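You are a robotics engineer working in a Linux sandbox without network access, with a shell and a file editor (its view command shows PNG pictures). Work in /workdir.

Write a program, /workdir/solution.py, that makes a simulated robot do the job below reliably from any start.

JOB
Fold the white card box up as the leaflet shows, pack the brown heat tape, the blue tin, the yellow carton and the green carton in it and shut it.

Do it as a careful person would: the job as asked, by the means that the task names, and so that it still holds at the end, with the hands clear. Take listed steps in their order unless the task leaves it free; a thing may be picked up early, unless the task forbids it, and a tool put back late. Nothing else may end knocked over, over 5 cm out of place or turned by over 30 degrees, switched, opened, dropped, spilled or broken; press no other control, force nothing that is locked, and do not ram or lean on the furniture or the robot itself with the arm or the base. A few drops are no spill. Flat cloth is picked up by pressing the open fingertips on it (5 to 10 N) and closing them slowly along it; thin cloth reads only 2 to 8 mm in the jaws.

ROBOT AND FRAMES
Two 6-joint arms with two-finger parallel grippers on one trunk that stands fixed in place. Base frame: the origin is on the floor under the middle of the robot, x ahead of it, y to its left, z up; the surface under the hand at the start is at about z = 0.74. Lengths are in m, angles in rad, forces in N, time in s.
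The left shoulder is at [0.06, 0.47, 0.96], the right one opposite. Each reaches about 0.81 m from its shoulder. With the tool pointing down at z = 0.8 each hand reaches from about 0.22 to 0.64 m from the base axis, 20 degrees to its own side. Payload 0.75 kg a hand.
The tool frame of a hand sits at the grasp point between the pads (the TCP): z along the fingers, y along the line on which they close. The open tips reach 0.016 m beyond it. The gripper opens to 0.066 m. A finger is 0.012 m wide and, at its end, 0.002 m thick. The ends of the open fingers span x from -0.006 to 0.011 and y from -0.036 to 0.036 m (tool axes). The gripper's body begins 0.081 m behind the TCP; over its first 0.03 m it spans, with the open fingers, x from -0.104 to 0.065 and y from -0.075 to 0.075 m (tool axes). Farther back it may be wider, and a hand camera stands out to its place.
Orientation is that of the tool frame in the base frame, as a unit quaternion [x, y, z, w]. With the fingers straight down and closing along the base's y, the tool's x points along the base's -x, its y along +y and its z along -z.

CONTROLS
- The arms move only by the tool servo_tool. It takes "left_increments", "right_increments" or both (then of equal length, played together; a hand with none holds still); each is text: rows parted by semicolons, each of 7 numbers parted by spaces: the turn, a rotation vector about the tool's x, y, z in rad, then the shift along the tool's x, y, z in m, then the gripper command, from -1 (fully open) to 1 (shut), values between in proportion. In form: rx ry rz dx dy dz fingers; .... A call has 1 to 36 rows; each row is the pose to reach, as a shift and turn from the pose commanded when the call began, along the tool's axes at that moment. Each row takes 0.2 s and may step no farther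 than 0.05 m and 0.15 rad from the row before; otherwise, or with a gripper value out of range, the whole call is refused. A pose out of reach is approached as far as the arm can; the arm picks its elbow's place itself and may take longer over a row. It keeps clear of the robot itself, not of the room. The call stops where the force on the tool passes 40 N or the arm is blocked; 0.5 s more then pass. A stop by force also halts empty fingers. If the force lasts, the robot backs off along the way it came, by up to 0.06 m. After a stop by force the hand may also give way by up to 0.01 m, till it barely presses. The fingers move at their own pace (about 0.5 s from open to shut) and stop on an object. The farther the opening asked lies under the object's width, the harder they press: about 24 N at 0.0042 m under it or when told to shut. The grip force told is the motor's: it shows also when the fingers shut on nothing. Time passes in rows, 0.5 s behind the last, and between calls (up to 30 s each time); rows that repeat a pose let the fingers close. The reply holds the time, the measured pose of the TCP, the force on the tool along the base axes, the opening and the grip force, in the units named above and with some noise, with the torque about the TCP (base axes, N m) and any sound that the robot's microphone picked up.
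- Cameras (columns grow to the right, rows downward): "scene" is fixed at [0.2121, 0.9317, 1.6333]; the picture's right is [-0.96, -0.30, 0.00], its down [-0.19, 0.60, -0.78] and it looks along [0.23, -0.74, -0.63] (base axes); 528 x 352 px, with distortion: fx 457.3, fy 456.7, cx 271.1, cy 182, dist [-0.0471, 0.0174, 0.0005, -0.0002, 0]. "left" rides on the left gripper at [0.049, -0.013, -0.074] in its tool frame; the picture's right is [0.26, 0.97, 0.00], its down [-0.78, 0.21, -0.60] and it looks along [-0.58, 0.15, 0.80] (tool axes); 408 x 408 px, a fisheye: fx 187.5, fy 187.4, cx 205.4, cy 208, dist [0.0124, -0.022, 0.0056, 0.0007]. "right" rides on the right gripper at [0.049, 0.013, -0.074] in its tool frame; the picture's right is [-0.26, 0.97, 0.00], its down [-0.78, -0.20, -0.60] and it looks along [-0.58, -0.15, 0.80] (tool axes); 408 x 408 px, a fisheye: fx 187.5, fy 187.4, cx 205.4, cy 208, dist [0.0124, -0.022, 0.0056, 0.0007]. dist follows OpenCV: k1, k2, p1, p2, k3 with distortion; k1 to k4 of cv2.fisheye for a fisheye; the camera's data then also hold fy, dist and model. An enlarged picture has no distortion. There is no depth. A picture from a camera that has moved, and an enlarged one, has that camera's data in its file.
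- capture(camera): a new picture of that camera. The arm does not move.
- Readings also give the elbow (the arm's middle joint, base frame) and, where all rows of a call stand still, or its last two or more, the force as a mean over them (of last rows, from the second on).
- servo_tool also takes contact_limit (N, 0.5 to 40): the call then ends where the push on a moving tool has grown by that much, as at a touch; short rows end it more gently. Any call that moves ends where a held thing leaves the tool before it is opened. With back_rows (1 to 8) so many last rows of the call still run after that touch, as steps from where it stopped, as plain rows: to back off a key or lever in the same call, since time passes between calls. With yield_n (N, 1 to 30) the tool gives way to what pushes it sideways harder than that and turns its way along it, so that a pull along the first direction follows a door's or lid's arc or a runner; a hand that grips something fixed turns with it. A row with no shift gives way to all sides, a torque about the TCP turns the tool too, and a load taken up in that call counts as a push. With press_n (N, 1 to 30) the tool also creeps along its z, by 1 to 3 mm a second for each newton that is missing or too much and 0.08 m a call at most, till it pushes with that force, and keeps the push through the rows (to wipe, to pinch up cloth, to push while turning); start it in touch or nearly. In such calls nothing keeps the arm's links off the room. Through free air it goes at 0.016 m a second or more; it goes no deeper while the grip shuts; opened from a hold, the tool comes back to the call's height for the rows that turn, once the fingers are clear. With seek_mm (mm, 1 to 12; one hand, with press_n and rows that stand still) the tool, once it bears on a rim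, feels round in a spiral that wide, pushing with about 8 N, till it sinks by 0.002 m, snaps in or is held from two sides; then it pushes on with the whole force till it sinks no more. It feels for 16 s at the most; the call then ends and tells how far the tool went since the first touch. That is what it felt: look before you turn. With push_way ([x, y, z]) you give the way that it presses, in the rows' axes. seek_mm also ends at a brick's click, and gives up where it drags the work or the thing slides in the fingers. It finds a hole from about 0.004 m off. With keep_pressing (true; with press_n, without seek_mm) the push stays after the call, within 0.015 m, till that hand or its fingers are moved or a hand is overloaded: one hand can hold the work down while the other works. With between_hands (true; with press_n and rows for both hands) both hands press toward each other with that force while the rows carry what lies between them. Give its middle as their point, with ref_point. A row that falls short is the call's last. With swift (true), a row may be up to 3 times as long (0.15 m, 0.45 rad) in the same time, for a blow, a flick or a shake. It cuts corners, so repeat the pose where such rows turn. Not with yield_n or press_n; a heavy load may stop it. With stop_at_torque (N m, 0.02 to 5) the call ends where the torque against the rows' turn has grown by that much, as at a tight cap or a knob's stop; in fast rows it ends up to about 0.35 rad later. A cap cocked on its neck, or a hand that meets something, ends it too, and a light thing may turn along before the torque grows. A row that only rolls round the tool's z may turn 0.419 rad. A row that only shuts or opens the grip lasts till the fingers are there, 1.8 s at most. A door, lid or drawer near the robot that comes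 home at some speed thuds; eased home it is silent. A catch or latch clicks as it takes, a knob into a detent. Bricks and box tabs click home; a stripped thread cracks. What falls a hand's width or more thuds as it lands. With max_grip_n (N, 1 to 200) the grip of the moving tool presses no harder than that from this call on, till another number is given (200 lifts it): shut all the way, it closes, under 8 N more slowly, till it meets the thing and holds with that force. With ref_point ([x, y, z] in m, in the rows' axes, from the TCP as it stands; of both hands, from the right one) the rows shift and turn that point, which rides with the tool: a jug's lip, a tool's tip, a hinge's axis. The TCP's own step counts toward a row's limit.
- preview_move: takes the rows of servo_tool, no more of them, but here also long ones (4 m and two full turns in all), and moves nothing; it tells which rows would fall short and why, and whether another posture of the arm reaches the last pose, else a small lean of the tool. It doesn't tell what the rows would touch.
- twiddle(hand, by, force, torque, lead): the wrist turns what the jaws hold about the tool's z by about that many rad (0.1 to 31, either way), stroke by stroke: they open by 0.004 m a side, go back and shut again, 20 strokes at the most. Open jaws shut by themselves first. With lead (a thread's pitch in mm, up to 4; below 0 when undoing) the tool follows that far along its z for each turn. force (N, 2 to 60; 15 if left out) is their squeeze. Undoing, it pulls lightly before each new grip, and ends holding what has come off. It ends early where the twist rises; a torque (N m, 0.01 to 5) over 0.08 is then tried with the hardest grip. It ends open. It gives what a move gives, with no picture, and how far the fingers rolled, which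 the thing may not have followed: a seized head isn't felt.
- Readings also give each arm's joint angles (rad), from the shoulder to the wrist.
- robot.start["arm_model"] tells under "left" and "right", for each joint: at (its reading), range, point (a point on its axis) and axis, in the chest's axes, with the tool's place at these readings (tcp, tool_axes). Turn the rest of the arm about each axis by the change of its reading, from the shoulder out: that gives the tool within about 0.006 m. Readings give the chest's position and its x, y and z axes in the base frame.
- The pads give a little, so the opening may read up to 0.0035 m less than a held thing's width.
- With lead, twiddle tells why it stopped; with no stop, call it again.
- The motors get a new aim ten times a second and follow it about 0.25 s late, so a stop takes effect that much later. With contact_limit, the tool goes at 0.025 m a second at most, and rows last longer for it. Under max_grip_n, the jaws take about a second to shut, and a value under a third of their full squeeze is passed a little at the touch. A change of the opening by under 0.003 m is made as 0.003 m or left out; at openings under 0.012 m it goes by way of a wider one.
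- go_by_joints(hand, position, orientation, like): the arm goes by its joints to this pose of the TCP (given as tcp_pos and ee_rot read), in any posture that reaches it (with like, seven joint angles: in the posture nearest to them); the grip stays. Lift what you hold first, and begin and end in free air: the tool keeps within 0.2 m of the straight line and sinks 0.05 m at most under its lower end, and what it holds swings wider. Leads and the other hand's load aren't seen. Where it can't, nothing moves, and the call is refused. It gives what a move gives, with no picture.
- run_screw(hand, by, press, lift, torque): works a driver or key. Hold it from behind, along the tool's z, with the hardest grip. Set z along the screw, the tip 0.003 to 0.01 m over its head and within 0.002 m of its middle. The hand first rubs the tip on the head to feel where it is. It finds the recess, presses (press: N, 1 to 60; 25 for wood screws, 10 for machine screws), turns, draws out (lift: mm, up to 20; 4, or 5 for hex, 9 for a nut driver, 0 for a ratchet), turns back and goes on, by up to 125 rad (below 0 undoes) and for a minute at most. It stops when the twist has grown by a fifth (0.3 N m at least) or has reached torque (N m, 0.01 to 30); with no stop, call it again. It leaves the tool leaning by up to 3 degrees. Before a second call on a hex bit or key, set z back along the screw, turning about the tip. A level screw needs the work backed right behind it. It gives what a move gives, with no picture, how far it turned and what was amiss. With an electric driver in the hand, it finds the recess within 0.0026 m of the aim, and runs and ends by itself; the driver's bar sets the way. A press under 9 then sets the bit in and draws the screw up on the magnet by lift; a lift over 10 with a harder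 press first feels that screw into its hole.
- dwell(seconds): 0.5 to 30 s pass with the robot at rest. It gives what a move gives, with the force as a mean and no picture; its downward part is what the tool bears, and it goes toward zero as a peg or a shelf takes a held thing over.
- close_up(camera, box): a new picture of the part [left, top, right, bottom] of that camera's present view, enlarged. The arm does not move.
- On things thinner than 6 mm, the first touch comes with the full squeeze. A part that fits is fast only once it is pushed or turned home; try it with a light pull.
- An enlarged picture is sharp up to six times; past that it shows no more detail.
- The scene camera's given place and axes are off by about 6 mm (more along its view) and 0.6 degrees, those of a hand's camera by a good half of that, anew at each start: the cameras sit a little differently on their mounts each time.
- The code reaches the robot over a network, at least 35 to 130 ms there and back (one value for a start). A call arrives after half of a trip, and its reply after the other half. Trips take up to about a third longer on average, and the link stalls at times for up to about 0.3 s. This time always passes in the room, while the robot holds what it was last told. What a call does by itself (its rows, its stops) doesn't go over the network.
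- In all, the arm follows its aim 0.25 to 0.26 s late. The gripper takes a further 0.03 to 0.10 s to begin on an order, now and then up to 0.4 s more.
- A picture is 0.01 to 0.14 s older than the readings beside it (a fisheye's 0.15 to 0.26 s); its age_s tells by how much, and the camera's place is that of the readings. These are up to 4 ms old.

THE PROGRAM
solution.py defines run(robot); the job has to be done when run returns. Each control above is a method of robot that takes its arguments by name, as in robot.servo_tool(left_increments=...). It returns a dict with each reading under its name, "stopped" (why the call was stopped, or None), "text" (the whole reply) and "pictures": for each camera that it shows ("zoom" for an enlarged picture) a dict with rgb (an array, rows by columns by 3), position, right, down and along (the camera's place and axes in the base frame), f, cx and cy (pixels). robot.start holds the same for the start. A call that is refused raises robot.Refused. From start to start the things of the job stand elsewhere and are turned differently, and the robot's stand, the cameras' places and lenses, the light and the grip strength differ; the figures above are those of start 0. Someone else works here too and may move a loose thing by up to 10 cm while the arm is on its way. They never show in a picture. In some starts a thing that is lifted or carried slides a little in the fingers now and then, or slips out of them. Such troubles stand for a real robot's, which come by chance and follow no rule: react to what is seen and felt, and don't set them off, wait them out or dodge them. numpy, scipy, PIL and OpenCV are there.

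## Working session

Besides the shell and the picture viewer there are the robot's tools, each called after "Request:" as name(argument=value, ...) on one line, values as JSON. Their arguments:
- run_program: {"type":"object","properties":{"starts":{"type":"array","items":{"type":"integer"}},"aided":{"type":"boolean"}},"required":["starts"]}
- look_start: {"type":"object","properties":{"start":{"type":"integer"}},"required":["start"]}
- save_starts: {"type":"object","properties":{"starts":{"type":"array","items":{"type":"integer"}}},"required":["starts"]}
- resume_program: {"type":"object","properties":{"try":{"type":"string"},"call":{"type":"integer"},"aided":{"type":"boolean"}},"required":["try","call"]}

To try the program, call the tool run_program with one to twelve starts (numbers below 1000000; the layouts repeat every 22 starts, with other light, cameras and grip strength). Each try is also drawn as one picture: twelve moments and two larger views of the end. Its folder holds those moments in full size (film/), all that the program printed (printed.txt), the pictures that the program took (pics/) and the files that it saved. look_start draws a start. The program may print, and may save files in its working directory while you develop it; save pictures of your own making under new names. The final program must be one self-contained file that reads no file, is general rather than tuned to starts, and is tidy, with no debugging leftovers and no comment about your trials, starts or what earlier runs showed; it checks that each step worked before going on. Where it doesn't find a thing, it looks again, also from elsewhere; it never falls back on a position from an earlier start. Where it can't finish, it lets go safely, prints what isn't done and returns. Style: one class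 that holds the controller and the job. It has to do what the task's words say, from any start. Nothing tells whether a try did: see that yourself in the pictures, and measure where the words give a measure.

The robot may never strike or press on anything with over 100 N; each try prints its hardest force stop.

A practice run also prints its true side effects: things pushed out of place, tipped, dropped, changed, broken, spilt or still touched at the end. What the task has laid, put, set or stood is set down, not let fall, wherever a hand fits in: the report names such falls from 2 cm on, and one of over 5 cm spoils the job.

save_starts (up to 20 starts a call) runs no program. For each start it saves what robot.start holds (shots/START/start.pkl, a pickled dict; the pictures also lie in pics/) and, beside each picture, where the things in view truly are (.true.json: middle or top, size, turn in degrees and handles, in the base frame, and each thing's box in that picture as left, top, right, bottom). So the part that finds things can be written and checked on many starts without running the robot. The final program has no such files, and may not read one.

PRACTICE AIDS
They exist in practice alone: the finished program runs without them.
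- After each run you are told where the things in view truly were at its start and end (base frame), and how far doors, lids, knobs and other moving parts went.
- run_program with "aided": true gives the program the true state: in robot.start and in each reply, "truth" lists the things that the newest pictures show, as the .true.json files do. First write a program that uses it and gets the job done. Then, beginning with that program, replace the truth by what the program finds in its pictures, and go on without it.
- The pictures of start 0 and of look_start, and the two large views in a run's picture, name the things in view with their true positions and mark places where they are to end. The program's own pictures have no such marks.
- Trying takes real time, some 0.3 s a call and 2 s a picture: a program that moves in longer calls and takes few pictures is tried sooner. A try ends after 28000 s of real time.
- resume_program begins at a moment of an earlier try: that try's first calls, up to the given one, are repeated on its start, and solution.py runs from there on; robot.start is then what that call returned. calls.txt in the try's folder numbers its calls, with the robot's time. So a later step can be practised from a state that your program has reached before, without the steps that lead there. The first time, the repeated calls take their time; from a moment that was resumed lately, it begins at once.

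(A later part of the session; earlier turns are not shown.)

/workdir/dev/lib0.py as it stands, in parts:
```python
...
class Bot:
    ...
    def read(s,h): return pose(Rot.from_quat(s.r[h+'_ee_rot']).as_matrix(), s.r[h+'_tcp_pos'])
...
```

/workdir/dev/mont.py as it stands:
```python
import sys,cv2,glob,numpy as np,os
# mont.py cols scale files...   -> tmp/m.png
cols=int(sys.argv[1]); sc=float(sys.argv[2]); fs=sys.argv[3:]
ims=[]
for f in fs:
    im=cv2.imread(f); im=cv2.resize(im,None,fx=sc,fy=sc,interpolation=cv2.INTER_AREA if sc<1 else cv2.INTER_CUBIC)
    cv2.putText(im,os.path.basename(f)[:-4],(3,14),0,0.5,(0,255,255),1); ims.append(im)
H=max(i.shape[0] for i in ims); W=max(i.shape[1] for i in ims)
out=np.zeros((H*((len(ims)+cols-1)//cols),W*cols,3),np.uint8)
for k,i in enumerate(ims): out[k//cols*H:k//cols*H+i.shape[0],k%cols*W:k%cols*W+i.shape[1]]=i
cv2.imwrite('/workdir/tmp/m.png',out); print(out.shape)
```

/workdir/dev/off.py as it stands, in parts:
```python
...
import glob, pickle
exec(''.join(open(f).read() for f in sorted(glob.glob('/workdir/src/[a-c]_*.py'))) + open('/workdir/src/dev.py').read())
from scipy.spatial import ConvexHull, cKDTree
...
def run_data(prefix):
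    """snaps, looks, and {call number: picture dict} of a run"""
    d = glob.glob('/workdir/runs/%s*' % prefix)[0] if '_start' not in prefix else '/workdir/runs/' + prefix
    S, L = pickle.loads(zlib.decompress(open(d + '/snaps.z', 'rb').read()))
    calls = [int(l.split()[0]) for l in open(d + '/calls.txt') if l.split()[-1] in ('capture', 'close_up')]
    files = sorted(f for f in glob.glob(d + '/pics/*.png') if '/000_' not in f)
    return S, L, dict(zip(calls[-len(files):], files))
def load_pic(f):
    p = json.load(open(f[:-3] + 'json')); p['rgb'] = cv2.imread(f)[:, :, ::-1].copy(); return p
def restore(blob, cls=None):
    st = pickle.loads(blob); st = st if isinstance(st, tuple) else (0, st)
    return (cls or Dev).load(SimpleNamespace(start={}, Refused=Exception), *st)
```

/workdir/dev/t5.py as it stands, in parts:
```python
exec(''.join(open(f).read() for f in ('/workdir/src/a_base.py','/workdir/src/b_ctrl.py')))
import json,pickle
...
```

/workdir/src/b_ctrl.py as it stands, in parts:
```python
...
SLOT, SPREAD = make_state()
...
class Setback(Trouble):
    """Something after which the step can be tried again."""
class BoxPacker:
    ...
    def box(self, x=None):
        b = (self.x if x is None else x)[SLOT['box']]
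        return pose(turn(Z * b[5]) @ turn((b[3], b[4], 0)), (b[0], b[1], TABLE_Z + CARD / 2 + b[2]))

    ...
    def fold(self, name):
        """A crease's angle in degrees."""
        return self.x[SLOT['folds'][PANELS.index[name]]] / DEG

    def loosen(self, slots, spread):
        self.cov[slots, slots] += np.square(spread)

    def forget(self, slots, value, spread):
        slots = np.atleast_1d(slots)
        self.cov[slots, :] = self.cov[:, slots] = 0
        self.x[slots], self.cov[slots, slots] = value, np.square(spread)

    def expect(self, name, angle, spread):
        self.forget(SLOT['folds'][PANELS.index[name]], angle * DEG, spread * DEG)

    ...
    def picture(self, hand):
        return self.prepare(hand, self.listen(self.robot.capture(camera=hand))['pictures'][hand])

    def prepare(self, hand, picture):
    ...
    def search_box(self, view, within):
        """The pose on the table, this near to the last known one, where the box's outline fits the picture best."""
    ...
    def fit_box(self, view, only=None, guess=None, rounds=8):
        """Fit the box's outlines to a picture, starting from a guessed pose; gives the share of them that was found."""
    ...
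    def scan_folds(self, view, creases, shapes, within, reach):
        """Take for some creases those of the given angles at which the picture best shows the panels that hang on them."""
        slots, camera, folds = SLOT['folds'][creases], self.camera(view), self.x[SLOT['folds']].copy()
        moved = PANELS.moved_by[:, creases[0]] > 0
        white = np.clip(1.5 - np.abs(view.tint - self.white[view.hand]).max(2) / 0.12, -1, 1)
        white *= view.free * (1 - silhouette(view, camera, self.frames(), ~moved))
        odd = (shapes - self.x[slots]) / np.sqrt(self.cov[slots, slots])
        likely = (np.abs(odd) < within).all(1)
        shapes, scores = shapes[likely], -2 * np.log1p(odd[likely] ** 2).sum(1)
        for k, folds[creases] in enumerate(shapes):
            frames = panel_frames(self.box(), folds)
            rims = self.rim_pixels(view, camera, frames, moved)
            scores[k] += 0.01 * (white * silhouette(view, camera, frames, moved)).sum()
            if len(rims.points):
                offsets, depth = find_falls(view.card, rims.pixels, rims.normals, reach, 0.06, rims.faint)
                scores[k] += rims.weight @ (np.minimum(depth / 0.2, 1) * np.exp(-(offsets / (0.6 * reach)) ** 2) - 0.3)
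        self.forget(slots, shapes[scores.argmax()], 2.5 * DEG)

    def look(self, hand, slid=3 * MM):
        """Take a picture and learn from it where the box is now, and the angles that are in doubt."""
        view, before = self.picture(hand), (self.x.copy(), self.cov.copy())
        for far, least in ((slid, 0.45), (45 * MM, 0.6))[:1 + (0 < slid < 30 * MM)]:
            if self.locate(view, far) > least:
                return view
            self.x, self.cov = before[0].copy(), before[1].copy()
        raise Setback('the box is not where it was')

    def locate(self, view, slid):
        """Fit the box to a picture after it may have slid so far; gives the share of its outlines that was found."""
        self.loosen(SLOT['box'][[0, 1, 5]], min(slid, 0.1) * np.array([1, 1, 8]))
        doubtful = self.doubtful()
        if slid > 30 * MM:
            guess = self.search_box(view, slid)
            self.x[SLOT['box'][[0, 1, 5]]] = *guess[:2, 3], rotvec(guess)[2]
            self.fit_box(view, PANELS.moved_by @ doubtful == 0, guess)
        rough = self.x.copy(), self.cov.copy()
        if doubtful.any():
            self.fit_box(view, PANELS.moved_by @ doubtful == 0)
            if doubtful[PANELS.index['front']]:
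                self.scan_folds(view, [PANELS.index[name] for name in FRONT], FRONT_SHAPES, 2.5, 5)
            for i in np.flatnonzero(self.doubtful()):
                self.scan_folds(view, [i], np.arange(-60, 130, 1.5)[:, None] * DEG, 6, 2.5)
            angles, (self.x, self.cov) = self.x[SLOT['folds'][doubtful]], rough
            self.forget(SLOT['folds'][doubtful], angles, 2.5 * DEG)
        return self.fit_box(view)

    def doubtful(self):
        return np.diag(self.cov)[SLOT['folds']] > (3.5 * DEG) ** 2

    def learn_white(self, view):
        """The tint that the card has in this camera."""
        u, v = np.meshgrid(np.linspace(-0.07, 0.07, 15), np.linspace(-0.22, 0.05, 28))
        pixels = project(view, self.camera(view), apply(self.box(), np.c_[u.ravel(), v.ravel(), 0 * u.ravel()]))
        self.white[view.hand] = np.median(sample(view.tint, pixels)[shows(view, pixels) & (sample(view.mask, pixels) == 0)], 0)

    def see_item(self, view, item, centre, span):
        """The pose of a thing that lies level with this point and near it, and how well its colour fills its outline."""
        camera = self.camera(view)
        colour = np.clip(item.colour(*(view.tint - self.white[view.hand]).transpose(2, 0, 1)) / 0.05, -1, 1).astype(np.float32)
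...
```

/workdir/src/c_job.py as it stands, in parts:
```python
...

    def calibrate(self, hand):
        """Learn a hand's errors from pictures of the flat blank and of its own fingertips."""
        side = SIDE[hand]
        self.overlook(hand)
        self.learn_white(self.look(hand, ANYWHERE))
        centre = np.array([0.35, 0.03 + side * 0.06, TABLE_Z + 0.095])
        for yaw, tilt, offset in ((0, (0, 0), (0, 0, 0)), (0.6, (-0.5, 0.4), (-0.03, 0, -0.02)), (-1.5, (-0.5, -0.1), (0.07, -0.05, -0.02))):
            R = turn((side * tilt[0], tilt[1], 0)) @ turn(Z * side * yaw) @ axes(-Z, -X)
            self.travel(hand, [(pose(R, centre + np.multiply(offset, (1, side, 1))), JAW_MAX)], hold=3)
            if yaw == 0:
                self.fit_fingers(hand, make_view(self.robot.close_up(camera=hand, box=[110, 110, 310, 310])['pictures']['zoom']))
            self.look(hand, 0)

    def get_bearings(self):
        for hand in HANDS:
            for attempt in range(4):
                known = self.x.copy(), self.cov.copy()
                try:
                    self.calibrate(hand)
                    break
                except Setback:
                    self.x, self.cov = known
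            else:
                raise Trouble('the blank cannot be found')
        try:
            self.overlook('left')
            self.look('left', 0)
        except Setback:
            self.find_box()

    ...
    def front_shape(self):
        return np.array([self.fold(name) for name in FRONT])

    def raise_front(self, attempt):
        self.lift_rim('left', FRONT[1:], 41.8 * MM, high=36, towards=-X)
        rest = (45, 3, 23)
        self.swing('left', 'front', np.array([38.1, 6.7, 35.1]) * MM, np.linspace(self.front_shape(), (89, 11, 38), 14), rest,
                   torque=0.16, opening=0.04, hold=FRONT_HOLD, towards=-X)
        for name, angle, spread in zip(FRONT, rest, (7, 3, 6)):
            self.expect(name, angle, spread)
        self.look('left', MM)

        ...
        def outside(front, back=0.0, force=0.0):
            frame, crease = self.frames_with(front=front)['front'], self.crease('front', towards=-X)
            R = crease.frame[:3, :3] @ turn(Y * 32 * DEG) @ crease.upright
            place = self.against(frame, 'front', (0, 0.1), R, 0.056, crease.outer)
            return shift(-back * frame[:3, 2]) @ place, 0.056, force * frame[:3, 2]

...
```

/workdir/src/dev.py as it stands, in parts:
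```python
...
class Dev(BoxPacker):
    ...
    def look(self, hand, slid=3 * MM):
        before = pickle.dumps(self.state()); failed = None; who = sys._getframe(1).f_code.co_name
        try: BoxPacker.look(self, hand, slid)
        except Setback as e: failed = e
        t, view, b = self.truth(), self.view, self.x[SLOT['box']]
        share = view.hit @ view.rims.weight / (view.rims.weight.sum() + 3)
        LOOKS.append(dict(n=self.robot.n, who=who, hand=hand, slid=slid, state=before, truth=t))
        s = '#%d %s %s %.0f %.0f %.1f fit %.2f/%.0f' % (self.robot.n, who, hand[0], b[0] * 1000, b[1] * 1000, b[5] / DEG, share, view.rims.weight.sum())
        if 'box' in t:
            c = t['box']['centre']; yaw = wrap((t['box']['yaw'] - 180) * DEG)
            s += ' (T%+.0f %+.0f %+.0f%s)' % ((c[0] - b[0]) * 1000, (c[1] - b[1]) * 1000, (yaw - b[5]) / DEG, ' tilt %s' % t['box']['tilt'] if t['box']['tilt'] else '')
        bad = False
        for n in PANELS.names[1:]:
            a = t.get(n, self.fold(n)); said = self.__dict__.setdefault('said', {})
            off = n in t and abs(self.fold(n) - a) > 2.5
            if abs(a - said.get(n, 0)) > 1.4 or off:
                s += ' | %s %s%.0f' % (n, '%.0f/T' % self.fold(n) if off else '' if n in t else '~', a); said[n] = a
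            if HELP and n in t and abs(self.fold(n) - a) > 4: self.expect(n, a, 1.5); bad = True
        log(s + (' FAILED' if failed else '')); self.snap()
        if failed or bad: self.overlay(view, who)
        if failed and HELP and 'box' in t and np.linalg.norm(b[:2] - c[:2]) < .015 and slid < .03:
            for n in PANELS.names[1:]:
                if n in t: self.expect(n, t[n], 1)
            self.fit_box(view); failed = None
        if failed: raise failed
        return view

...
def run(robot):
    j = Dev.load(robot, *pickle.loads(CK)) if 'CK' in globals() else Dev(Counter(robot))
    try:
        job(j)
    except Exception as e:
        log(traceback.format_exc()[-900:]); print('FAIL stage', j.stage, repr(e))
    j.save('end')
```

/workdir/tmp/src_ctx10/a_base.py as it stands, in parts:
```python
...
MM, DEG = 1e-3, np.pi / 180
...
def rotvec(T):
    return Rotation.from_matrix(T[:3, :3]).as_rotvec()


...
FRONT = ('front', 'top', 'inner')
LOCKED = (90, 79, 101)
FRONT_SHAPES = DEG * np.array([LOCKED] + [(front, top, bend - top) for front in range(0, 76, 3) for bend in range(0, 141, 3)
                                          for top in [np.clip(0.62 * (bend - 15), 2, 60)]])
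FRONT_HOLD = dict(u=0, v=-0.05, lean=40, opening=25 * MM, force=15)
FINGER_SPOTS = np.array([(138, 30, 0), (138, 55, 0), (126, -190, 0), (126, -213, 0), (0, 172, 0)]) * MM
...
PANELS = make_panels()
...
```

```bash
cd /workdir
cat dev/t20.py; sed -n 40,80p dev/off.py; for s in 0 3 8; do echo "== s$s"; grep -E "/T|FAILED" runs/071_start$s/log.txt | cut -c1-170 | head -24; done
```

```text
"""replay looks offline: python3 dev/t20.py run [run...]  (prints fold errors)"""
exec(open('/workdir/dev/off.py').read())
import time
def replay(run, show=None):
    S,L,P=run_data(run); out=[]
    for l in L:
        if l['n'] not in P or show and l['n'] not in show: continue
        j=restore(l['state']); d=j.doubtful()
        if not d.any() and not show: continue
        if l['who']=='roll_front':
            for name, angle, spread in zip(FRONT, (70, 65, 75), (14, 12, 20)): j.expect(name, angle, spread)
            d=j.doubtful()
        prior={n:j.fold(n) for n in PANELS.names}
        def pic(hand): j.view=j.prepare(hand, load_pic(P[l['n']])); return j.view
        j.picture=pic; t=time.time(); f=''
        try: BoxPacker.look(j,l['hand'],l['slid'])
        except Setback: f=' FAILED'
        v=j.view; T=l['truth']; s=''
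        for n,dd in zip(PANELS.names,d):
            if n in T and (dd or abs(j.fold(n)-T[n])>4): s+=' | %s %.0f>%.0f/T%.0f%s'%(n,prior[n],j.fold(n),T[n],' !!' if abs(j.fold(n)-T[n])>4 and n not in('top',) else '')
        out.append('%s #%d %s fit %.2f %.1fs%s%s'%(run,l['n'],l['who'],v.hit@v.rims.weight/(v.rims.weight.sum()+3),time.time()-t,s,f))
        if show: j.robot.n=l['n']; j.overlay(v,'x'); os.rename('o%03d_x.jpg'%l['n'],'tmp/o%s_%03d.jpg'%(run,l['n']))
    return out
if __name__=='__main__':
    from multiprocessing import Pool
    runs=[a for a in sys.argv[1:] if '_start' in a]; show=[int(a) for a in sys.argv[1:] if a.isdigit()]
    with Pool(4) as p:
        for o in p.starmap(replay,[(r,show) for r in runs]): print('\n'.join(o))
                p = apply(inv(self.tool(h)), A[OTHER[h]])
                for n_, b in BODY.items():
                    e = np.maximum(b.min(0) - p, p - b.max(0)); d = np.where(e.max(1) < 0, e.max(1), np.linalg.norm(np.maximum(e, 0), axis=1))
                    see('hands', d.min(), h[0] + n_ + '/' + names[OTHER[h]][d.argmin()])
            d, i = cKDTree(np.r_[P['left']['f+1'], P['left']['f-1']]).query(np.r_[P['right']['f+1'], P['right']['f-1']], distance_upper_bound=.04)
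            if d.min() < 1: see('hands', d.min(), 'fingers')
            for h in routes:
                for n_ in BODY:
                    see('table', P[h][n_][:, 2].min() - TABLE_Z, h[0] + n_)
                    low = P[h][n_][P[h][n_][:, 2] < .842]
                    if len(low): see('stand', low[:, 0].min() - .172, h[0] + n_)
                    for i_, F in enumerate(self.frames()):
                        p = apply(inv(F), P[h][n_]); o = PANELS.outward[i_]
                        e = np.maximum((p[:, :2] @ o.T - (PANELS.outline[i_] * o).sum(1)).max(1), 0)
                        see('box', np.hypot(e, p[:, 2]).min(), h[0] + n_ + '/' + PANELS.names[i_])
                d = apply(self.tool(h), TIP) - was[h]; down = d[2] < -.8 * np.linalg.norm(d) and not self.push[h].any()
                for i_, F in enumerate(self.frames()):
                    if not down or abs(F[2, 2]) > .98 and F[2, 3] < TABLE_Z + .01 or (PANELS.names[i_] in self.working and not down): continue
                    p = apply(inv(F), np.r_[P[h]['f+1'], P[h]['f-1']]); o = PANELS.outward[i_]
                    e = np.maximum((p[:, :2] @ o.T - (PANELS.outline[i_] * o).sum(1)).max(1), 0)
                    see('F:' + PANELS.names[i_], np.hypot(e, p[:, 2]).min() - CARD / 2, h[0])
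                if self.items[0].pose is not None:
                    fing = np.r_[P[h]['f+1'], P[h]['f-1']]
                    for it in self.items:
                        if it is not self.current: see('I', distance_to_item(it, A[h]), h[0] + it.name[:2])
                    if self.current is not None:
                        see('FB', distance_to_box(self.frames(), fing[fing[:, 2] > TABLE_Z + .012]), h[0])
                    if self.carrying:
                        if self.inhand is None: self.inhand = inv(self.inhand_tool) @ self.current.pose
                        r = item_rim(self.current, self.tool(h) @ self.inhand)
                        if r[:, 2].min() > TABLE_Z + .012: see('CB', distance_to_box(self.frames(), np.r_[r, r + .008 * Z]), self.current.name[:2])
                    else: self.inhand, self.inhand_tool = None, self.tool(h)
        lim = {'hands': 30, 'table': 30, 'stand': 20, 'box': 15, 'wristbend': 15, 'elbow': 35}
        bad = ['%s %.0f %s' % (k, d * 1000, w) for k, (d, w) in worst.items() if d * 1000 < lim.get(k, 6)]
        for k, (d, w) in worst.items():
            if k not in self.worst or d < self.worst[k][0]: self.worst[k] = (d, w, inspect.stack()[2].function)
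        if bad and self.talk: print('  ', [f.function for f in inspect.stack()[1:4]][::-1], inspect.stack()[2].lineno, '; '.join(bad))
    def take(self, r):
        if r is not None: Dev.take(self, r)
    def note(self, *a, **k): pass
    def settle(self, *a, **k): pass
== s0
#119 step l 387 64 -5.0 fit 0.82/148 (T+1 -5 +0) | side+ 81 | front ear+ -1 | back ear+ -18/T-1
#143 step l 386 64 -4.7 fit 0.87/159 (T+2 -6 -0) | side+ 86 | front ear+ -10 | back ear+ -14/T-10
#170 fold_ear r 387 64 -4.7 fit 0.86/140 (T+1 -5 -0) | back ear+ 90/T88
#216 stroke l 387 57 -4.1 fit 0.87/93 (T+1 -5 -1) | top 0/T7 | inner 21/T12
#219 hold_down r 386 58 -4.4 fit 0.79/181 (T+2 -6 -1) | top 0/T7 | inner 20/T12
#231 raise_front l 386 57 -4.3 fit 0.83/170 (T+2 -5 -1) | front 48 | top 2/T8 | inner 17/T12
#331 stroke r 388 106 -0.7 fit 0.59/78 (T+1 -1 -0) | flap 38/T18
#334 hold_down l 388 109 -1.0 fit 0.71/108 (T+1 -4 -0) | flap 37/T18 | side- 89
#488 tuck_flap l 385 71 -6.0 fit 0.74/87 (T+0 -7 -1) | front ~87 | back 91 | lid 72/T69 | flap 70/T66 | back ear+ 90/T95 | back ear- 90/T95 | wing+ 96
#505 shut_lid l 386 67 -6.5 fit 0.66/111 (T-1 +6 -1) | back ~104 | lid 64/T94 | flap 90/T85 | side- ~87 | back ear+ ~92 | back ear- ~92 | wing+ ~90
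#507 bring_lid l 386 67 -6.5 fit 0.41/70 (T-1 +6 -1) | lid 64/T94 | flap 90/T85 | wing+ 90/T96 FAILED
#512 find_box l 386 67 -6.5 fit 0.67/99 (T-1 +6 -1) | lid 64/T94 | flap 90/T85 | back ear- ~93 | wing+ ~90
#516 bring_lid l 386 67 -6.5 fit 0.41/72 (T-1 +6 -1) | lid 64/T94 | flap 90/T85 | side- 89 | wing+ 90/T96 FAILED
#521 find_box l 386 67 -6.5 fit 0.70/99 (T-1 +6 -1) | lid 64/T94 | flap 90/T85 | side- ~87 | back ear+ ~94 | wing+ ~90
== s3
#168 step l 361 65 -2.3 fit 0.83/183 (T-2 -2 +0) | side+ 87 | front ear+ -12 | back ear+ -16/T-12
#257 stroke l 371 49 -4.7 fit 0.47/94 (T-1 -6 -0) | top 0/T11 | inner 41/T0
#260 hold_down r 370 45 -4.7 fit 0.78/174 (T-0 -2 -0) | top 0/T11 | inner 40/T0
#272 raise_front l 370 44 -4.6 fit 0.58/173 (T-1 -1 -0) | front 21/T-0 | top -4/T11 | inner 8/T0
#281 drag l 370 44 -4.7 fit 0.63/132 (T-1 -1 -0) | front 21/T-0 | top -4/T11 | inner ~8
#286 drag l 374 61 -5.0 fit 0.67/229 (T+0 -2 +0) | front 20/T0 | top -4/T11
#292 lever_up l 374 61 -5.0 fit 0.05/82 (T+0 -2 +0) | front 20/T0 | top -4/T11 | inner 8/T0 FAILED
#301 lever_up l 375 60 -5.0 fit 0.54/106 (T-1 -1 +0) | front 17/T0 | top -1/T11 | inner -16/T0
#307 stroke l 376 52 -5.4 fit 0.60/91 (T-2 -1 +0) | front 16/T-0 | top -0/T17 | inner -20/T0
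#313 stroke l 376 45 -6.0 fit 0.56/92 (T-1 -0 -0) | front 16/T-0 | top 0/T20 | inner -21/T1
#319 stroke l 378 43 -6.1 fit 0.54/94 (T-2 -1 +0) | front 16/T-0 | top 0/T22 | inner -22/T1
#325 drag l 376 44 -6.2 fit 0.67/133 (T-0 -2 +0) | front 16/T-0 | top 1/T22 | inner -22/T1
#330 drag l 376 62 -5.4 fit 0.72/228 (T-0 -2 +0) | front 16/T0 | top 1/T22 | inner -22/T1
#336 lever_up l 377 60 -5.3 fit 0.56/104 (T-1 -0 +0) | front 16/T0 | top 1/T22 | inner -22/T1
#342 stroke l 378 55 -5.5 fit 0.55/92 (T-2 -1 +0) | front 16/T-0 | top 1/T25 | inner -25/T1
#348 stroke l 380 48 -5.6 fit 0.53/94 (T-2 -0 -0) | front 16/T-0 | top 2/T27 | inner -26/T1
#354 stroke l 380 44 -6.0 fit 0.54/93 (T-1 -1 +0) | front 16/T-0 | top 2/T28 | inner -28/T1
#360 drag l 379 44 -6.0 fit 0.65/136 (T-0 -1 +0) | front 15/T-0 | top 2/T28 | inner -28/T1
#365 drag l 375 62 -5.3 fit 0.71/230 (T-1 -2 +0) | front 15/T0 | top 2/T27 | inner -28/T1
#371 lever_up l 375 62 -5.3 fit 0.44/103 (T-1 -2 +0) | front 15/T0 | top 2/T27 | inner -28/T1 FAILED
#380 lever_up l 374 61 -5.3 fit 0.43/105 (T-0 -1 +0) | front 15/T0 | top 2/T27 | inner -21/T1 FAILED
#389 lever_up l 374 61 -5.3 fit 0.45/104 (T-0 -1 +0) | front 15/T0 | top 3/T27 | inner -22/T1 FAILED
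== s8
#184 step l 359 67 -0.5 fit 0.85/164 (T+2 -3 -1) | side+ 85 | front ear+ -9 | back ear+ -14/T-9
#193 drag l 359 67 -0.4 fit 0.88/167 (T+2 -2 -1) | back ear+ -14/T-9
#198 drag l 376 61 -4.3 fit 0.92/261 (T+3 -3 +0) | back ear+ -12/T-9
#279 stroke l 378 52 -3.1 fit 0.57/95 (T+2 -6 +0) | top 0/T11 | inner 35/T5
#282 hold_down r 378 49 -3.1 fit 0.70/178 (T+2 -3 +0) | top 0/T11 | inner 35/T5
#294 raise_front l 377 48 -2.9 fit 0.66/188 (T+3 -2 -0) | front 23/T0 | top -3/T11
#296 lever_up l 377 48 -2.9 fit 0.12/90 (T+3 -2 -0) | front 23/T0 | top -3/T11 FAILED
#304 find_box l 378 48 -3.0 fit 0.80/281 (T+3 -2 +0) | front 20/T0 | top ~-1 | inner ~-20
#308 lever_up l 379 48 -3.0 fit 0.52/107 (T+2 -2 +0) | front 19/T0 | top -0/T11 | inner -19/T5
#314 stroke l 380 42 -3.1 fit 0.56/91 (T+2 -3 +0) | front 19/T-0 | top 0/T18 | inner -26/T6
#320 drag l 379 42 -3.0 fit 0.64/133 (T+3 -3 +0) | front 19/T-0 | top 0/T18 | inner -26/T6
#325 drag l 382 62 -4.8 fit 0.74/229 (T+2 -3 -0) | front 19/T0 | top 1/T18 | inner ~-26
#331 lever_up l 382 61 -4.9 fit 0.51/107 (T+2 -2 -0) | front 19/T0 | top 0/T18 | inner -26/T6
#337 stroke l 382 61 -4.9 fit 0.12/83 (T+3 -10 -0) | front 19/T-0 | top 0/T16 | inner 10/T5 FAILED
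#342 find_box l 382 52 -4.7 fit 0.82/281 (T+3 -1 -0) | front 18/T-0 | top ~1 | inner ~-20
#346 lever_up l 383 53 -4.6 fit 0.55/108 (T+2 -2 -0) | front 18/T-0 | top 1/T16 | inner -21/T5
#352 stroke l 384 47 -4.8 fit 0.54/93 (T+1 -3 -0) | front 18/T-0 | top 1/T22 | inner -28/T6
#358 stroke l 384 47 -4.8 fit 0.07/157 (T+1 -10 -0) | front 18/T-0 | top 1/T23 | inner 10/T6 FAILED
#363 find_box l 383 39 -5.0 fit 0.84/273 (T+2 -2 +0) | front 18/T-0 | top ~1 | inner -29/T6
#368 drag l 383 40 -5.0 fit 0.69/139 (T+2 -3 -0) | front 18/T-0 | top 1/T23 | inner -29/T6
#373 drag l 382 61 -5.2 fit 0.76/231 (T+3 -3 -1) | front 18/T0 | top 1/T22 | inner -29/T6
#379 lever_up l 383 59 -5.3 fit 0.49/105 (T+2 -1 -1) | front 18/T0 | top 1/T22 | inner -29/T6
#385 stroke l 383 59 -5.3 fit 0.13/76 (T+2 -5 -1) | front 18/T-0 | top 1/T24 | inner 10/T6 FAILED
#390 find_box l 382 56 -5.7 fit 0.79/285 (T+3 -2 -0) | front ~18 | top ~1 | inner -24/T6
```

```bash
cd /workdir && sed -n 80,140p dev/off.py; ls runs/071_start0/*.jpg runs/071_start3/*.jpg | head -30; python3 dev/t20.py 071_start0 331 505 && python3 dev/t20.py 071_start3 257 260 272 && python3 dev/t20.py 071_start8 279 && python3 dev/mont.py 3 0.62 tmp/o071_start0_331.jpg tmp/o071_start0_505.jpg tmp/o071_start3_257.jpg tmp/o071_start3_260.jpg tmp/o071_start3_272.jpg tmp/o071_start8_279.jpg
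```

```text
    def settle(self, *a, **k): pass
    def note_drift(self, *a): pass
    def look(self, hand, slid=0):
        self.robot.n += 1; self.pics += 1
        d = np.diag(self.cov).copy(); d[SLOT['folds']] = 1e-6; self.cov = np.diag(d)
    def picture(self, hand): self.robot.n += 1; self.pics += 1
    def learn_white(self, view): pass
    def fit_fingers(self, *a): pass
    def tell(self, *a): pass
    def check_hold(self, *a): pass
    def note_plan(self, item, p):
        self.current = item
        self.plans.append('%s%s %s %.0f l%d>%d c%.0f' % ('SHOVE ' * (p.height > .01), item.name[:2], p.hand[0], p.heading / DEG, p.lean, p.end, p.cost))
    def see_item(self, view, item, centre, span):
        return (item.pose if span > .1 else shift(centre)), 1
    def see_again(self, hand, item, near):
        self.robot.n += 1; self.pics += 1
        return near @ pose(turn(Z * np.pi / 2)) if sys._getframe(2).f_code.co_name == 'carry' and near is not item.pose else near
    def roll_front(self, k):
        Dev.roll_front(self, k); self.heard = 'click click'
        for n, a in zip(FRONT, LOCKED): self.expect(n, a, 1)
    def recover(self, c): raise Trouble('setback')
    def find_box(self): raise Trouble('setback')
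    def peek(self, *a, **k): pass
    def save(self, tag):
        if self.talk: print('--', tag, 'calls', self.robot.n, 'rows', self.rows, 'pics', self.pics)
def offline(start=7, box=(.39, .06, -5)):
    j = Off(Counter(SimpleNamespace(start=pickle.load(open('/workdir/shots/%d/start.pkl' % start, 'rb')), Refused=Exception, dwell=lambda **k: None, close_up=lambda **k: {'pictures': {'zoom': pickle.load(open('/workdir/shots/0/start.pkl', 'rb'))['pictures']['left']}})))
    j.x[SLOT['box'][[0, 1, 5]]] = box[0], box[1], box[2] * DEG
    j.rows, j.elbow, j.worst, j.pics, j.plans = 0, 9, {}, 0, []
    for h, s in (('left', 1), ('right', -1)):
        j.q[h] = j.joints_for(h, pose(axes(-Z, s * Y), (0.3, s * 0.4, 0.98))); j.start_from_rest(h)
    return j
def scan(fn, boxes, folds={}, quiet=False):
    for b in boxes:
        j = offline(7, b); j.talk = False; j.quiet = quiet
        for n, a in folds.items(): j.expect(n, a, 1)
        try: fn(j); end = 'ok'
        except Trouble as e:
            import traceback; end = 'FAIL ' + '>'.join(f.name for f in traceback.extract_tb(e.__traceback__)[1:])
        lim = {'hands': 30, 'table': 30, 'stand': 20, 'box': 15, 'wristbend': 25, 'elbow': 45}
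        print(b, end, '; '.join('%s %.0f %s@%s' % (k, d * 1000, w, f) for k, (d, w, f) in j.worst.items() if d * 1000 < lim.get(k, 6)))

import json
def layout(s):
    T = {t['name']: t for c in ('scene', 'left', 'right') for t in json.load(open('/workdir/shots/%d/pics/000_%s.true.json' % (s, c)))['things']}
    t = T['white card box']; j = offline(s, (*t['centre'][:2], wrap((t['yaw'] - 180) * DEG) / DEG))
    for it in j.items: it.pose = pose(turn(Z * T[it.name]['yaw'] * DEG), (*T[it.name]['centre'][:2], TABLE_Z))
    return j

import zlib
def run_data(prefix):
    """snaps, looks, and {call number: picture dict} of a run"""
    d = glob.glob('/workdir/runs/%s*' % prefix)[0] if '_start' not in prefix else '/workdir/runs/' + prefix
    S, L = pickle.loads(zlib.decompress(open(d + '/snaps.z', 'rb').read()))
    calls = [int(l.split()[0]) for l in open(d + '/calls.txt') if l.split()[-1] in ('capture', 'close_up')]
    files = sorted(f for f in glob.glob(d + '/pics/*.png') if '/000_' not in f)
    return S, L, dict(zip(calls[-len(files):], files))
def load_pic(f):
    p = json.load(open(f[:-3] + 'json')); p['rgb'] = cv2.imread(f)[:, :, ::-1].copy(); return p
def restore(blob, cls=None):
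runs/071_start0/o507_bring_lid.jpg
runs/071_start0/o516_bring_lid.jpg
runs/071_start3/o292_lever_up.jpg
runs/071_start3/o371_lever_up.jpg
runs/071_start3/o380_lever_up.jpg
runs/071_start3/o389_lever_up.jpg
071_start0 #331 stroke fit 0.59 0.3s | flap 10>38/T18 !!
071_start0 #505 shut_lid fit 0.66 0.4s | lid 90>64/T94 !! | flap 90>90/T85 !!
071_start3 #257 stroke fit 0.47 0.5s | top 0>0/T11 | inner 10>41/T0 !!
071_start3 #260 hold_down fit 0.78 0.1s | top 0>0/T11 | inner 41>40/T0 !!
071_start3 #272 raise_front fit 0.58 0.6s | front 45>21/T-0 !! | top 3>-4/T11 | inner 23>8/T0 !!
071_start8 #279 stroke fit 0.57 0.5s | top 0>0/T11 | inner 10>35/T5 !!
(1012, 1518, 3)
```

View /workdir/tmp/m.png

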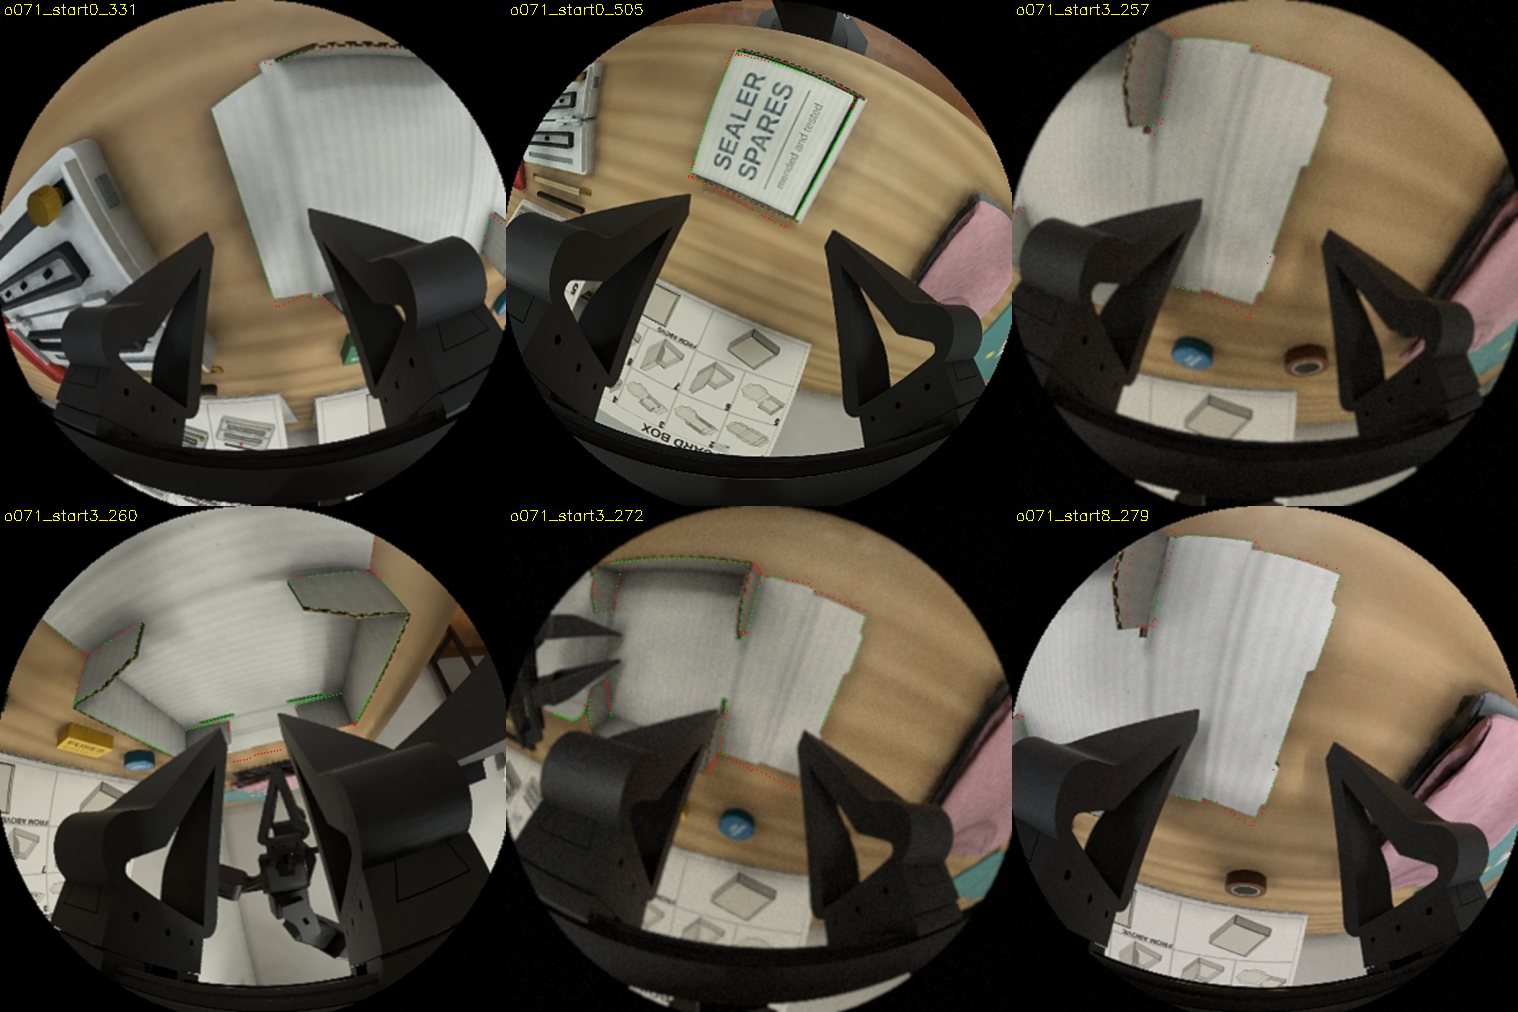

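```bash
cd /workdir && python3 - <<'EOF'
p='src/a_base.py'; s=open(p).read()
a=s.index("FRONT_SHAPES ="); b=s.index("FRONT_HOLD")
s=s[:a]+'''FRONT_SHAPES = DEG * np.array([LOCKED] + [(front, top, bend - top) for front in range(0, 76, 3) for bend in range(0, 141, 3)
                                          for top in [min(0.55 * bend, 57)]])
'''+s[b:]
open(p,'w').write(s)
p='src/b_ctrl.py'; s=open(p).read()
s=s.replace("odd = (shapes - self.x[slots]) / np.sqrt(self.cov[slots, slots])","odd = (shapes - self.x[slots]) / np.maximum(np.sqrt(self.cov[slots, slots]), 2 * DEG)")
s=s.replace("likely = (np.abs(odd) < within).all(1)","likely = np.abs(odd).max(1) < np.abs(odd).max(1).min() + within")
a=s.index("    def look("); b=s.index("    def doubtful(")
s=s[:a]+'''    def look(self, hand, slid=3 * MM):
        """Take a picture and learn from it where the box is now, and the angles that are in doubt.

        If the fit is poor, the box may have slid farther, or the panels that fit worst may stand otherwise."""
        view, before = self.picture(hand), (self.x, self.cov)

        def fitted(far, bent=None):
            self.x, self.cov = before[0].copy(), before[1].copy()
            if bent is not None:
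                self.loosen(SLOT['folds'][bent], 12 * DEG)
            share = self.locate(view, far)
            seen, found = (np.bincount(view.rims.panel, view.rims.weight * hit, len(PANELS.names)) for hit in (1, view.hit))
            return SimpleNamespace(share=share, far=far, x=self.x, cov=self.cov, amiss=(seen > 6) & (found < 0.3 * seen))

        def better(fit, other):
            return other if other.share > fit.share + 0.04 else fit

        fit = fitted(slid)
        if fit.share < 0.78 and 0 < slid < 30 * MM:
            fit = better(fit, fitted(45 * MM))
        if fit.amiss[1:].any() and slid and self.white.get(hand) is not None:
            fit = better(fit, fitted(fit.far, fit.amiss & (np.arange(len(PANELS.names)) > 0)))
        self.share = fit.share
        if fit.share < 0.5:
            self.x, self.cov = before
            raise Setback('the box is not where it was')
        self.x, self.cov = fit.x, fit.cov
        return view

    def locate(self, view, slid):
        """Fit the box to a picture after it may have slid so far; gives the share of its outlines that was found."""
        self.loosen(SLOT['box'][[0, 1, 5]], min(slid, 0.1) * np.array([1, 1, 8]))
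        doubtful, front = self.doubtful(), [PANELS.index[name] for name in FRONT]
        doubtful[front[1:]] |= doubtful[front].any()
        if slid > 30 * MM:
            guess = self.search_box(view, slid)
            self.x[SLOT['box'][[0, 1, 5]]] = *guess[:2, 3], rotvec(guess)[2]
            self.fit_box(view, PANELS.moved_by @ doubtful == 0, guess)
        rough = self.x.copy(), self.cov.copy()
        if doubtful.any():
            self.fit_box(view, PANELS.moved_by @ doubtful == 0)
            if doubtful[front].any():
                self.scan_folds(view, front, FRONT_SHAPES, 2.5, 5)
            for i in np.flatnonzero(self.doubtful()):
                least = -75 if 'ear' in PANELS.names[i] else 0
                self.scan_folds(view, [i], np.arange(least, 130, 1.5)[:, None] * DEG, np.inf, 2.5)
            angles, (self.x, self.cov) = self.x[SLOT['folds'][doubtful]], rough
            self.forget(SLOT['folds'][doubtful], angles, 2.5 * DEG)
        return self.fit_box(view)

'''+s[b:]
open(p,'w').write(s)
p='src/c_job.py'; s=open(p).read()
s=s.replace("rest = (45, 3, 23)","rest = (46, 10, 10)").replace("zip(FRONT, rest, (7, 3, 6))","zip(FRONT, rest, (18, 6, 6))")
s=s.replace("np.linspace(self.front_shape(), (89, 11, 38), 14)","np.linspace(self.front_shape(), (89, 22, 22), 14)")
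open(p,'w').write(s)
p='src/dev.py'; s=open(p).read()
s=s.replace("        share = view.hit @ view.rims.weight / (view.rims.weight.sum() + 3)\n","        share = self.share\n")
open(p,'w').write(s)
EOF
cat > dev/t30.py <<'EOF'
"""replay all looks with priors repaired from the truth; prints only errors. t30.py RUN [who..]"""
exec(open('/workdir/dev/off.py').read())
import time
def replay(run, only):
    S,L,P=run_data(run); out=[]; good=[]; known={}; off=None
    for l in L:
        T=l['truth']; prev=dict(known); known.update({n:a for n,a in T.items() if n in PANELS.names})
        if l['n'] not in P or only and l['who'] not in only or l['who'] in('calibrate','get_bearings'): continue
        j=restore(l['state']); d=j.doubtful(); who=l['who']
        for n,dd in zip(PANELS.names,d):
            if not dd and n in prev and abs(j.fold(n)-prev[n])>5: j.expect(n,prev[n],1.5)
        if who=='stroke' and d[PANELS.index['inner']] and not d[PANELS.index['top']]:
            for n in FRONT[1:]: j.expect(n,5,7)
        if who=='raise_front':
            for n,a,s in zip(FRONT,(46,10,10),(18,6,6)): j.expect(n,a,s)
        if who=='shut_lid':
            for n,a in dict(back=88,lid=93,flap=85).items(): j.expect(n,a,2)
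        d=j.doubtful(); prior={n:j.fold(n) for n in PANELS.names}
        def pic(hand): j.view=j.prepare(hand, load_pic(P[l['n']])); return j.view
        j.picture=pic; t=time.time(); f=''
        try: BoxPacker.look(j,l['hand'],l['slid'])
        except Setback: f=' FAILED'
        s=''
        for n in PANELS.names[1:]:
            if n not in T: continue
            e=j.fold(n)-T[n]
            if n in('top','inner'):
                e=j.fold('top')+j.fold('inner')-known.get('top',0)-known.get('inner',0)
            if abs(e)>5: s+=' | %s %.0f>%.0f/T%.0f'%(n,prior[n],j.fold(n),T[n])
        if 'box' in T and not f:
            e=(T['box']['centre'][:2]-j.box()[:2,3])*1000
            if off is None: off=e
            if np.abs(e-off).max()>3.5: s+=' | box %+.0f %+.0f'%tuple(e-off)
            else: off=.7*off+.3*e
        if s or f or time.time()-t>6: out.append('%s #%d %s fit %.2f %.0fs%s%s'%(run[-2:],l['n'],who,j.share,time.time()-t,s,f))
        else: good.append((round(j.share,2),who))
    return out+['%s good %d lowest %s'%(run,len(good),sorted(good)[:3])]
if __name__=='__main__':
    from multiprocessing import Pool
    cv2.setNumThreads(1)
    runs=[os.path.basename(d) for d in sorted(glob.glob('/workdir/runs/%s*'%sys.argv[1]))]
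    with Pool(2) as p:
        for o in p.starmap(replay,[(r,sys.argv[2:]) for r in runs],1): print('\n'.join(o))
EOF
OMP_NUM_THREADS=1 timeout 550 python3 dev/t30.py 071 | cut -c1-170
```

```text
t0 #119 step fit 0.82 3s | back ear+ -17>-18/T-1
t0 #166 fold_ear fit 0.80 2s | front ear+ -16>-0/T-16
t0 #395 carry fit 0.44 2s | back 0>0/T33 FAILED
t0 #488 tuck_flap fit 0.19 5s | back 33>33/T91 | back ear- 90>90/T95 FAILED
t0 #512 find_box fit 0.23 4s | lid 64>64/T94 FAILED
t0 #521 find_box fit 0.23 6s | lid 64>64/T94 FAILED
071_start0 good 57 lowest [(np.float64(0.62), 'bring_lid'), (np.float64(0.63), 'bring_lid'), (np.float64(0.67), 'bring_lid')]
10 #117 step fit 0.81 4s | back ear+ -17>-11/T-4
10 #313 find_box fit 0.89 6s
071_start10 good 41 lowest [(np.float64(0.68), 'hold_down'), (np.float64(0.68), 'hold_down'), (np.float64(0.71), 'fold_ear')]
13 #117 step fit 0.85 2s | back ear+ -17>-15/T-1
13 #336 stroke fit 0.43 2s | flap 10>10/T2 FAILED
13 #342 stroke fit 0.82 1s | flap 10>7/T19
13 #409 carry fit 0.47 1s | back 0>0/T31 FAILED
13 #482 tuck_flap fit 0.29 2s | back 30>30/T91 FAILED
071_start13 good 56 lowest [(np.float64(0.63), 'raise_back'), (np.float64(0.66), 'bring_lid'), (np.float64(0.67), 'carry')]
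18 #177 step fit 0.84 4s | back ear+ -17>-17/T-3
18 #211 step fit 0.84 4s | back ear+ -17>-16/T-3
18 #284 stroke fit 0.33 2s | top 5>5/T6 | inner 5>5/T9 FAILED
071_start18 good 61 lowest [(np.float64(0.67), 'drag'), (np.float64(0.68), 'drag'), (np.float64(0.68), 'fold_ear')]
t2 #385 fold_ear fit 0.26 5s | back ear- 84>84/T95 FAILED
t2 #397 hold_down fit 0.84 1s | side- 93>93/T81
071_start2 good 92 lowest [(np.float64(0.75), 'fold_ear'), (np.float64(0.75), 'hold_down'), (np.float64(0.75), 'hold_down')]
t3 #297 find_box fit 0.77 6s
t3 #376 find_box fit 0.77 6s
t3 #385 find_box fit 0.76 7s
t3 #394 find_box fit 0.80 7s | front ear+ 90>97/T90 | front ear- 89>98/T88
071_start3 good 58 lowest [(np.float64(0.74), 'hold_down'), (np.float64(0.75), 'fold_ear'), (np.float64(0.75), 'square_side')]
t5 #227 step fit 0.83 4s | back ear+ -17>-12/T-1
t5 #285 step fit 0.87 2s | back ear+ -17>-20/T-13
t5 #428 find_box fit 0.87 13s | top 56>54/T55 | inner 51>49/T55
t5 #432 hold_down fit 0.76 1s | inner 55>58/T55
t5 #446 find_box fit 0.87 7s | top 56>55/T54 | inner 51>45/T55
t5 #464 find_box fit 0.86 6s | top 53>54/T54 | inner 47>45/T55
071_start5 good 61 lowest [(np.float64(0.73), 'fold_ear'), (np.float64(0.76), 'fold_ear'), (np.float64(0.78), 'hold_down')]
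t8 #337 stroke fit 0.57 2s | top 5>22/T16 | inner 5>18/T5 | box +0 -4
t8 #478 roll_front fit 0.85 6s | top 65>22/T26 | inner 75>18/T6
t8 #492 roll_front fit 0.80 6s | front 70>6/T-0 | top 65>23/T26 | inner 75>18/T6
t8 #506 roll_front fit 0.82 6s | front 70>6/T-0 | top 65>23/T26 | inner 75>18/T6
t8 #520 roll_front fit 0.81 5s | front 70>6/T-0 | top 65>23/T26 | inner 75>18/T6
071_start8 good 76 lowest [(np.float64(0.74), 'lever_up'), (np.float64(0.75), 'hold_down'), (np.float64(0.75), 'lever_up')]
```

```bash
cd /workdir && python3 - <<'EOF'
p='src/b_ctrl.py'; s=open(p).read()
s=s.replace("""            self.fit_box(view, PANELS.moved_by @ doubtful == 0, guess)
        rough = self.x.copy(), self.cov.copy()
        if doubtful.any():
            self.fit_box(view, PANELS.moved_by @ doubtful == 0)
""","""            self.fit_box(view, PANELS.moved_by @ self.doubtful(10) == 0, guess)
            self.x[SLOT['folds'][doubtful]] = expected[doubtful]
            self.forget(SLOT['folds'][doubtful], expected[doubtful], spreads[doubtful])
        rough = self.x.copy(), self.cov.copy()
        if doubtful.any():
            self.fit_box(view, PANELS.moved_by @ doubtful == 0)
""").replace("            self.x[SLOT['folds'][doubtful]] = expected[doubtful]\n","")
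s=s.replace("""        if slid > 30 * MM:
            guess =""","""        if slid > 30 * MM:
            expected, spreads = self.x[SLOT['folds']], np.sqrt(np.diag(self.cov)[SLOT['folds']])
            guess =""")
s=s.replace("""    def doubtful(self):
        return np.diag(self.cov)[SLOT['folds']] > (3.5 * DEG) ** 2""","""    def doubtful(self, spread=3.5):
        return np.diag(self.cov)[SLOT['folds']] > (spread * DEG) ** 2""")
open(p,'w').write(s)
EOF
sed -i 's/good.append((round(j.share,2),who))/good.append((round(float(j.share),2),who))/' dev/t30.py
OMP_NUM_THREADS=1 timeout 550 python3 dev/t30.py 071 stroke | cut -c1-170; python3 dev/t20.py 071_start13 336 342; python3 dev/t20.py 071_start18 284;  python3 dev/mont.py 3 0.62 tmp/o071_start13_336.jpg tmp/o071_start13_342.jpg tmp/o071_start18_284.jpg
```

```text
t0 #331 stroke fit 0.59 1s | flap 10>38/T18 | box +0 +4
071_start0 good 5 lowest [(0.73, 'stroke'), (0.8, 'stroke'), (0.87, 'stroke')]
071_start10 good 4 lowest [(0.89, 'stroke'), (0.95, 'stroke'), (0.96, 'stroke')]
071_start13 good 12 lowest [(0.73, 'stroke'), (0.75, 'stroke'), (0.76, 'stroke')]
071_start18 good 18 lowest [(0.8, 'stroke'), (0.83, 'stroke'), (0.84, 'stroke')]
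071_start2 good 22 lowest [(0.86, 'stroke'), (0.86, 'stroke'), (0.86, 'stroke')]
071_start3 good 12 lowest [(0.83, 'stroke'), (0.83, 'stroke'), (0.83, 'stroke')]
071_start5 good 15 lowest [(0.86, 'stroke'), (0.87, 'stroke'), (0.87, 'stroke')]
071_start8 good 17 lowest [(0.81, 'stroke'), (0.81, 'stroke'), (0.82, 'stroke')]
071_start13 #336 stroke fit 0.91 1.4s | flap 10>2/T2
071_start13 #342 stroke fit 0.89 1.3s | flap 10>20/T19
071_start18 #284 stroke fit 0.85 0.6s | inner 10>8/T9
(506, 1518, 3)
```

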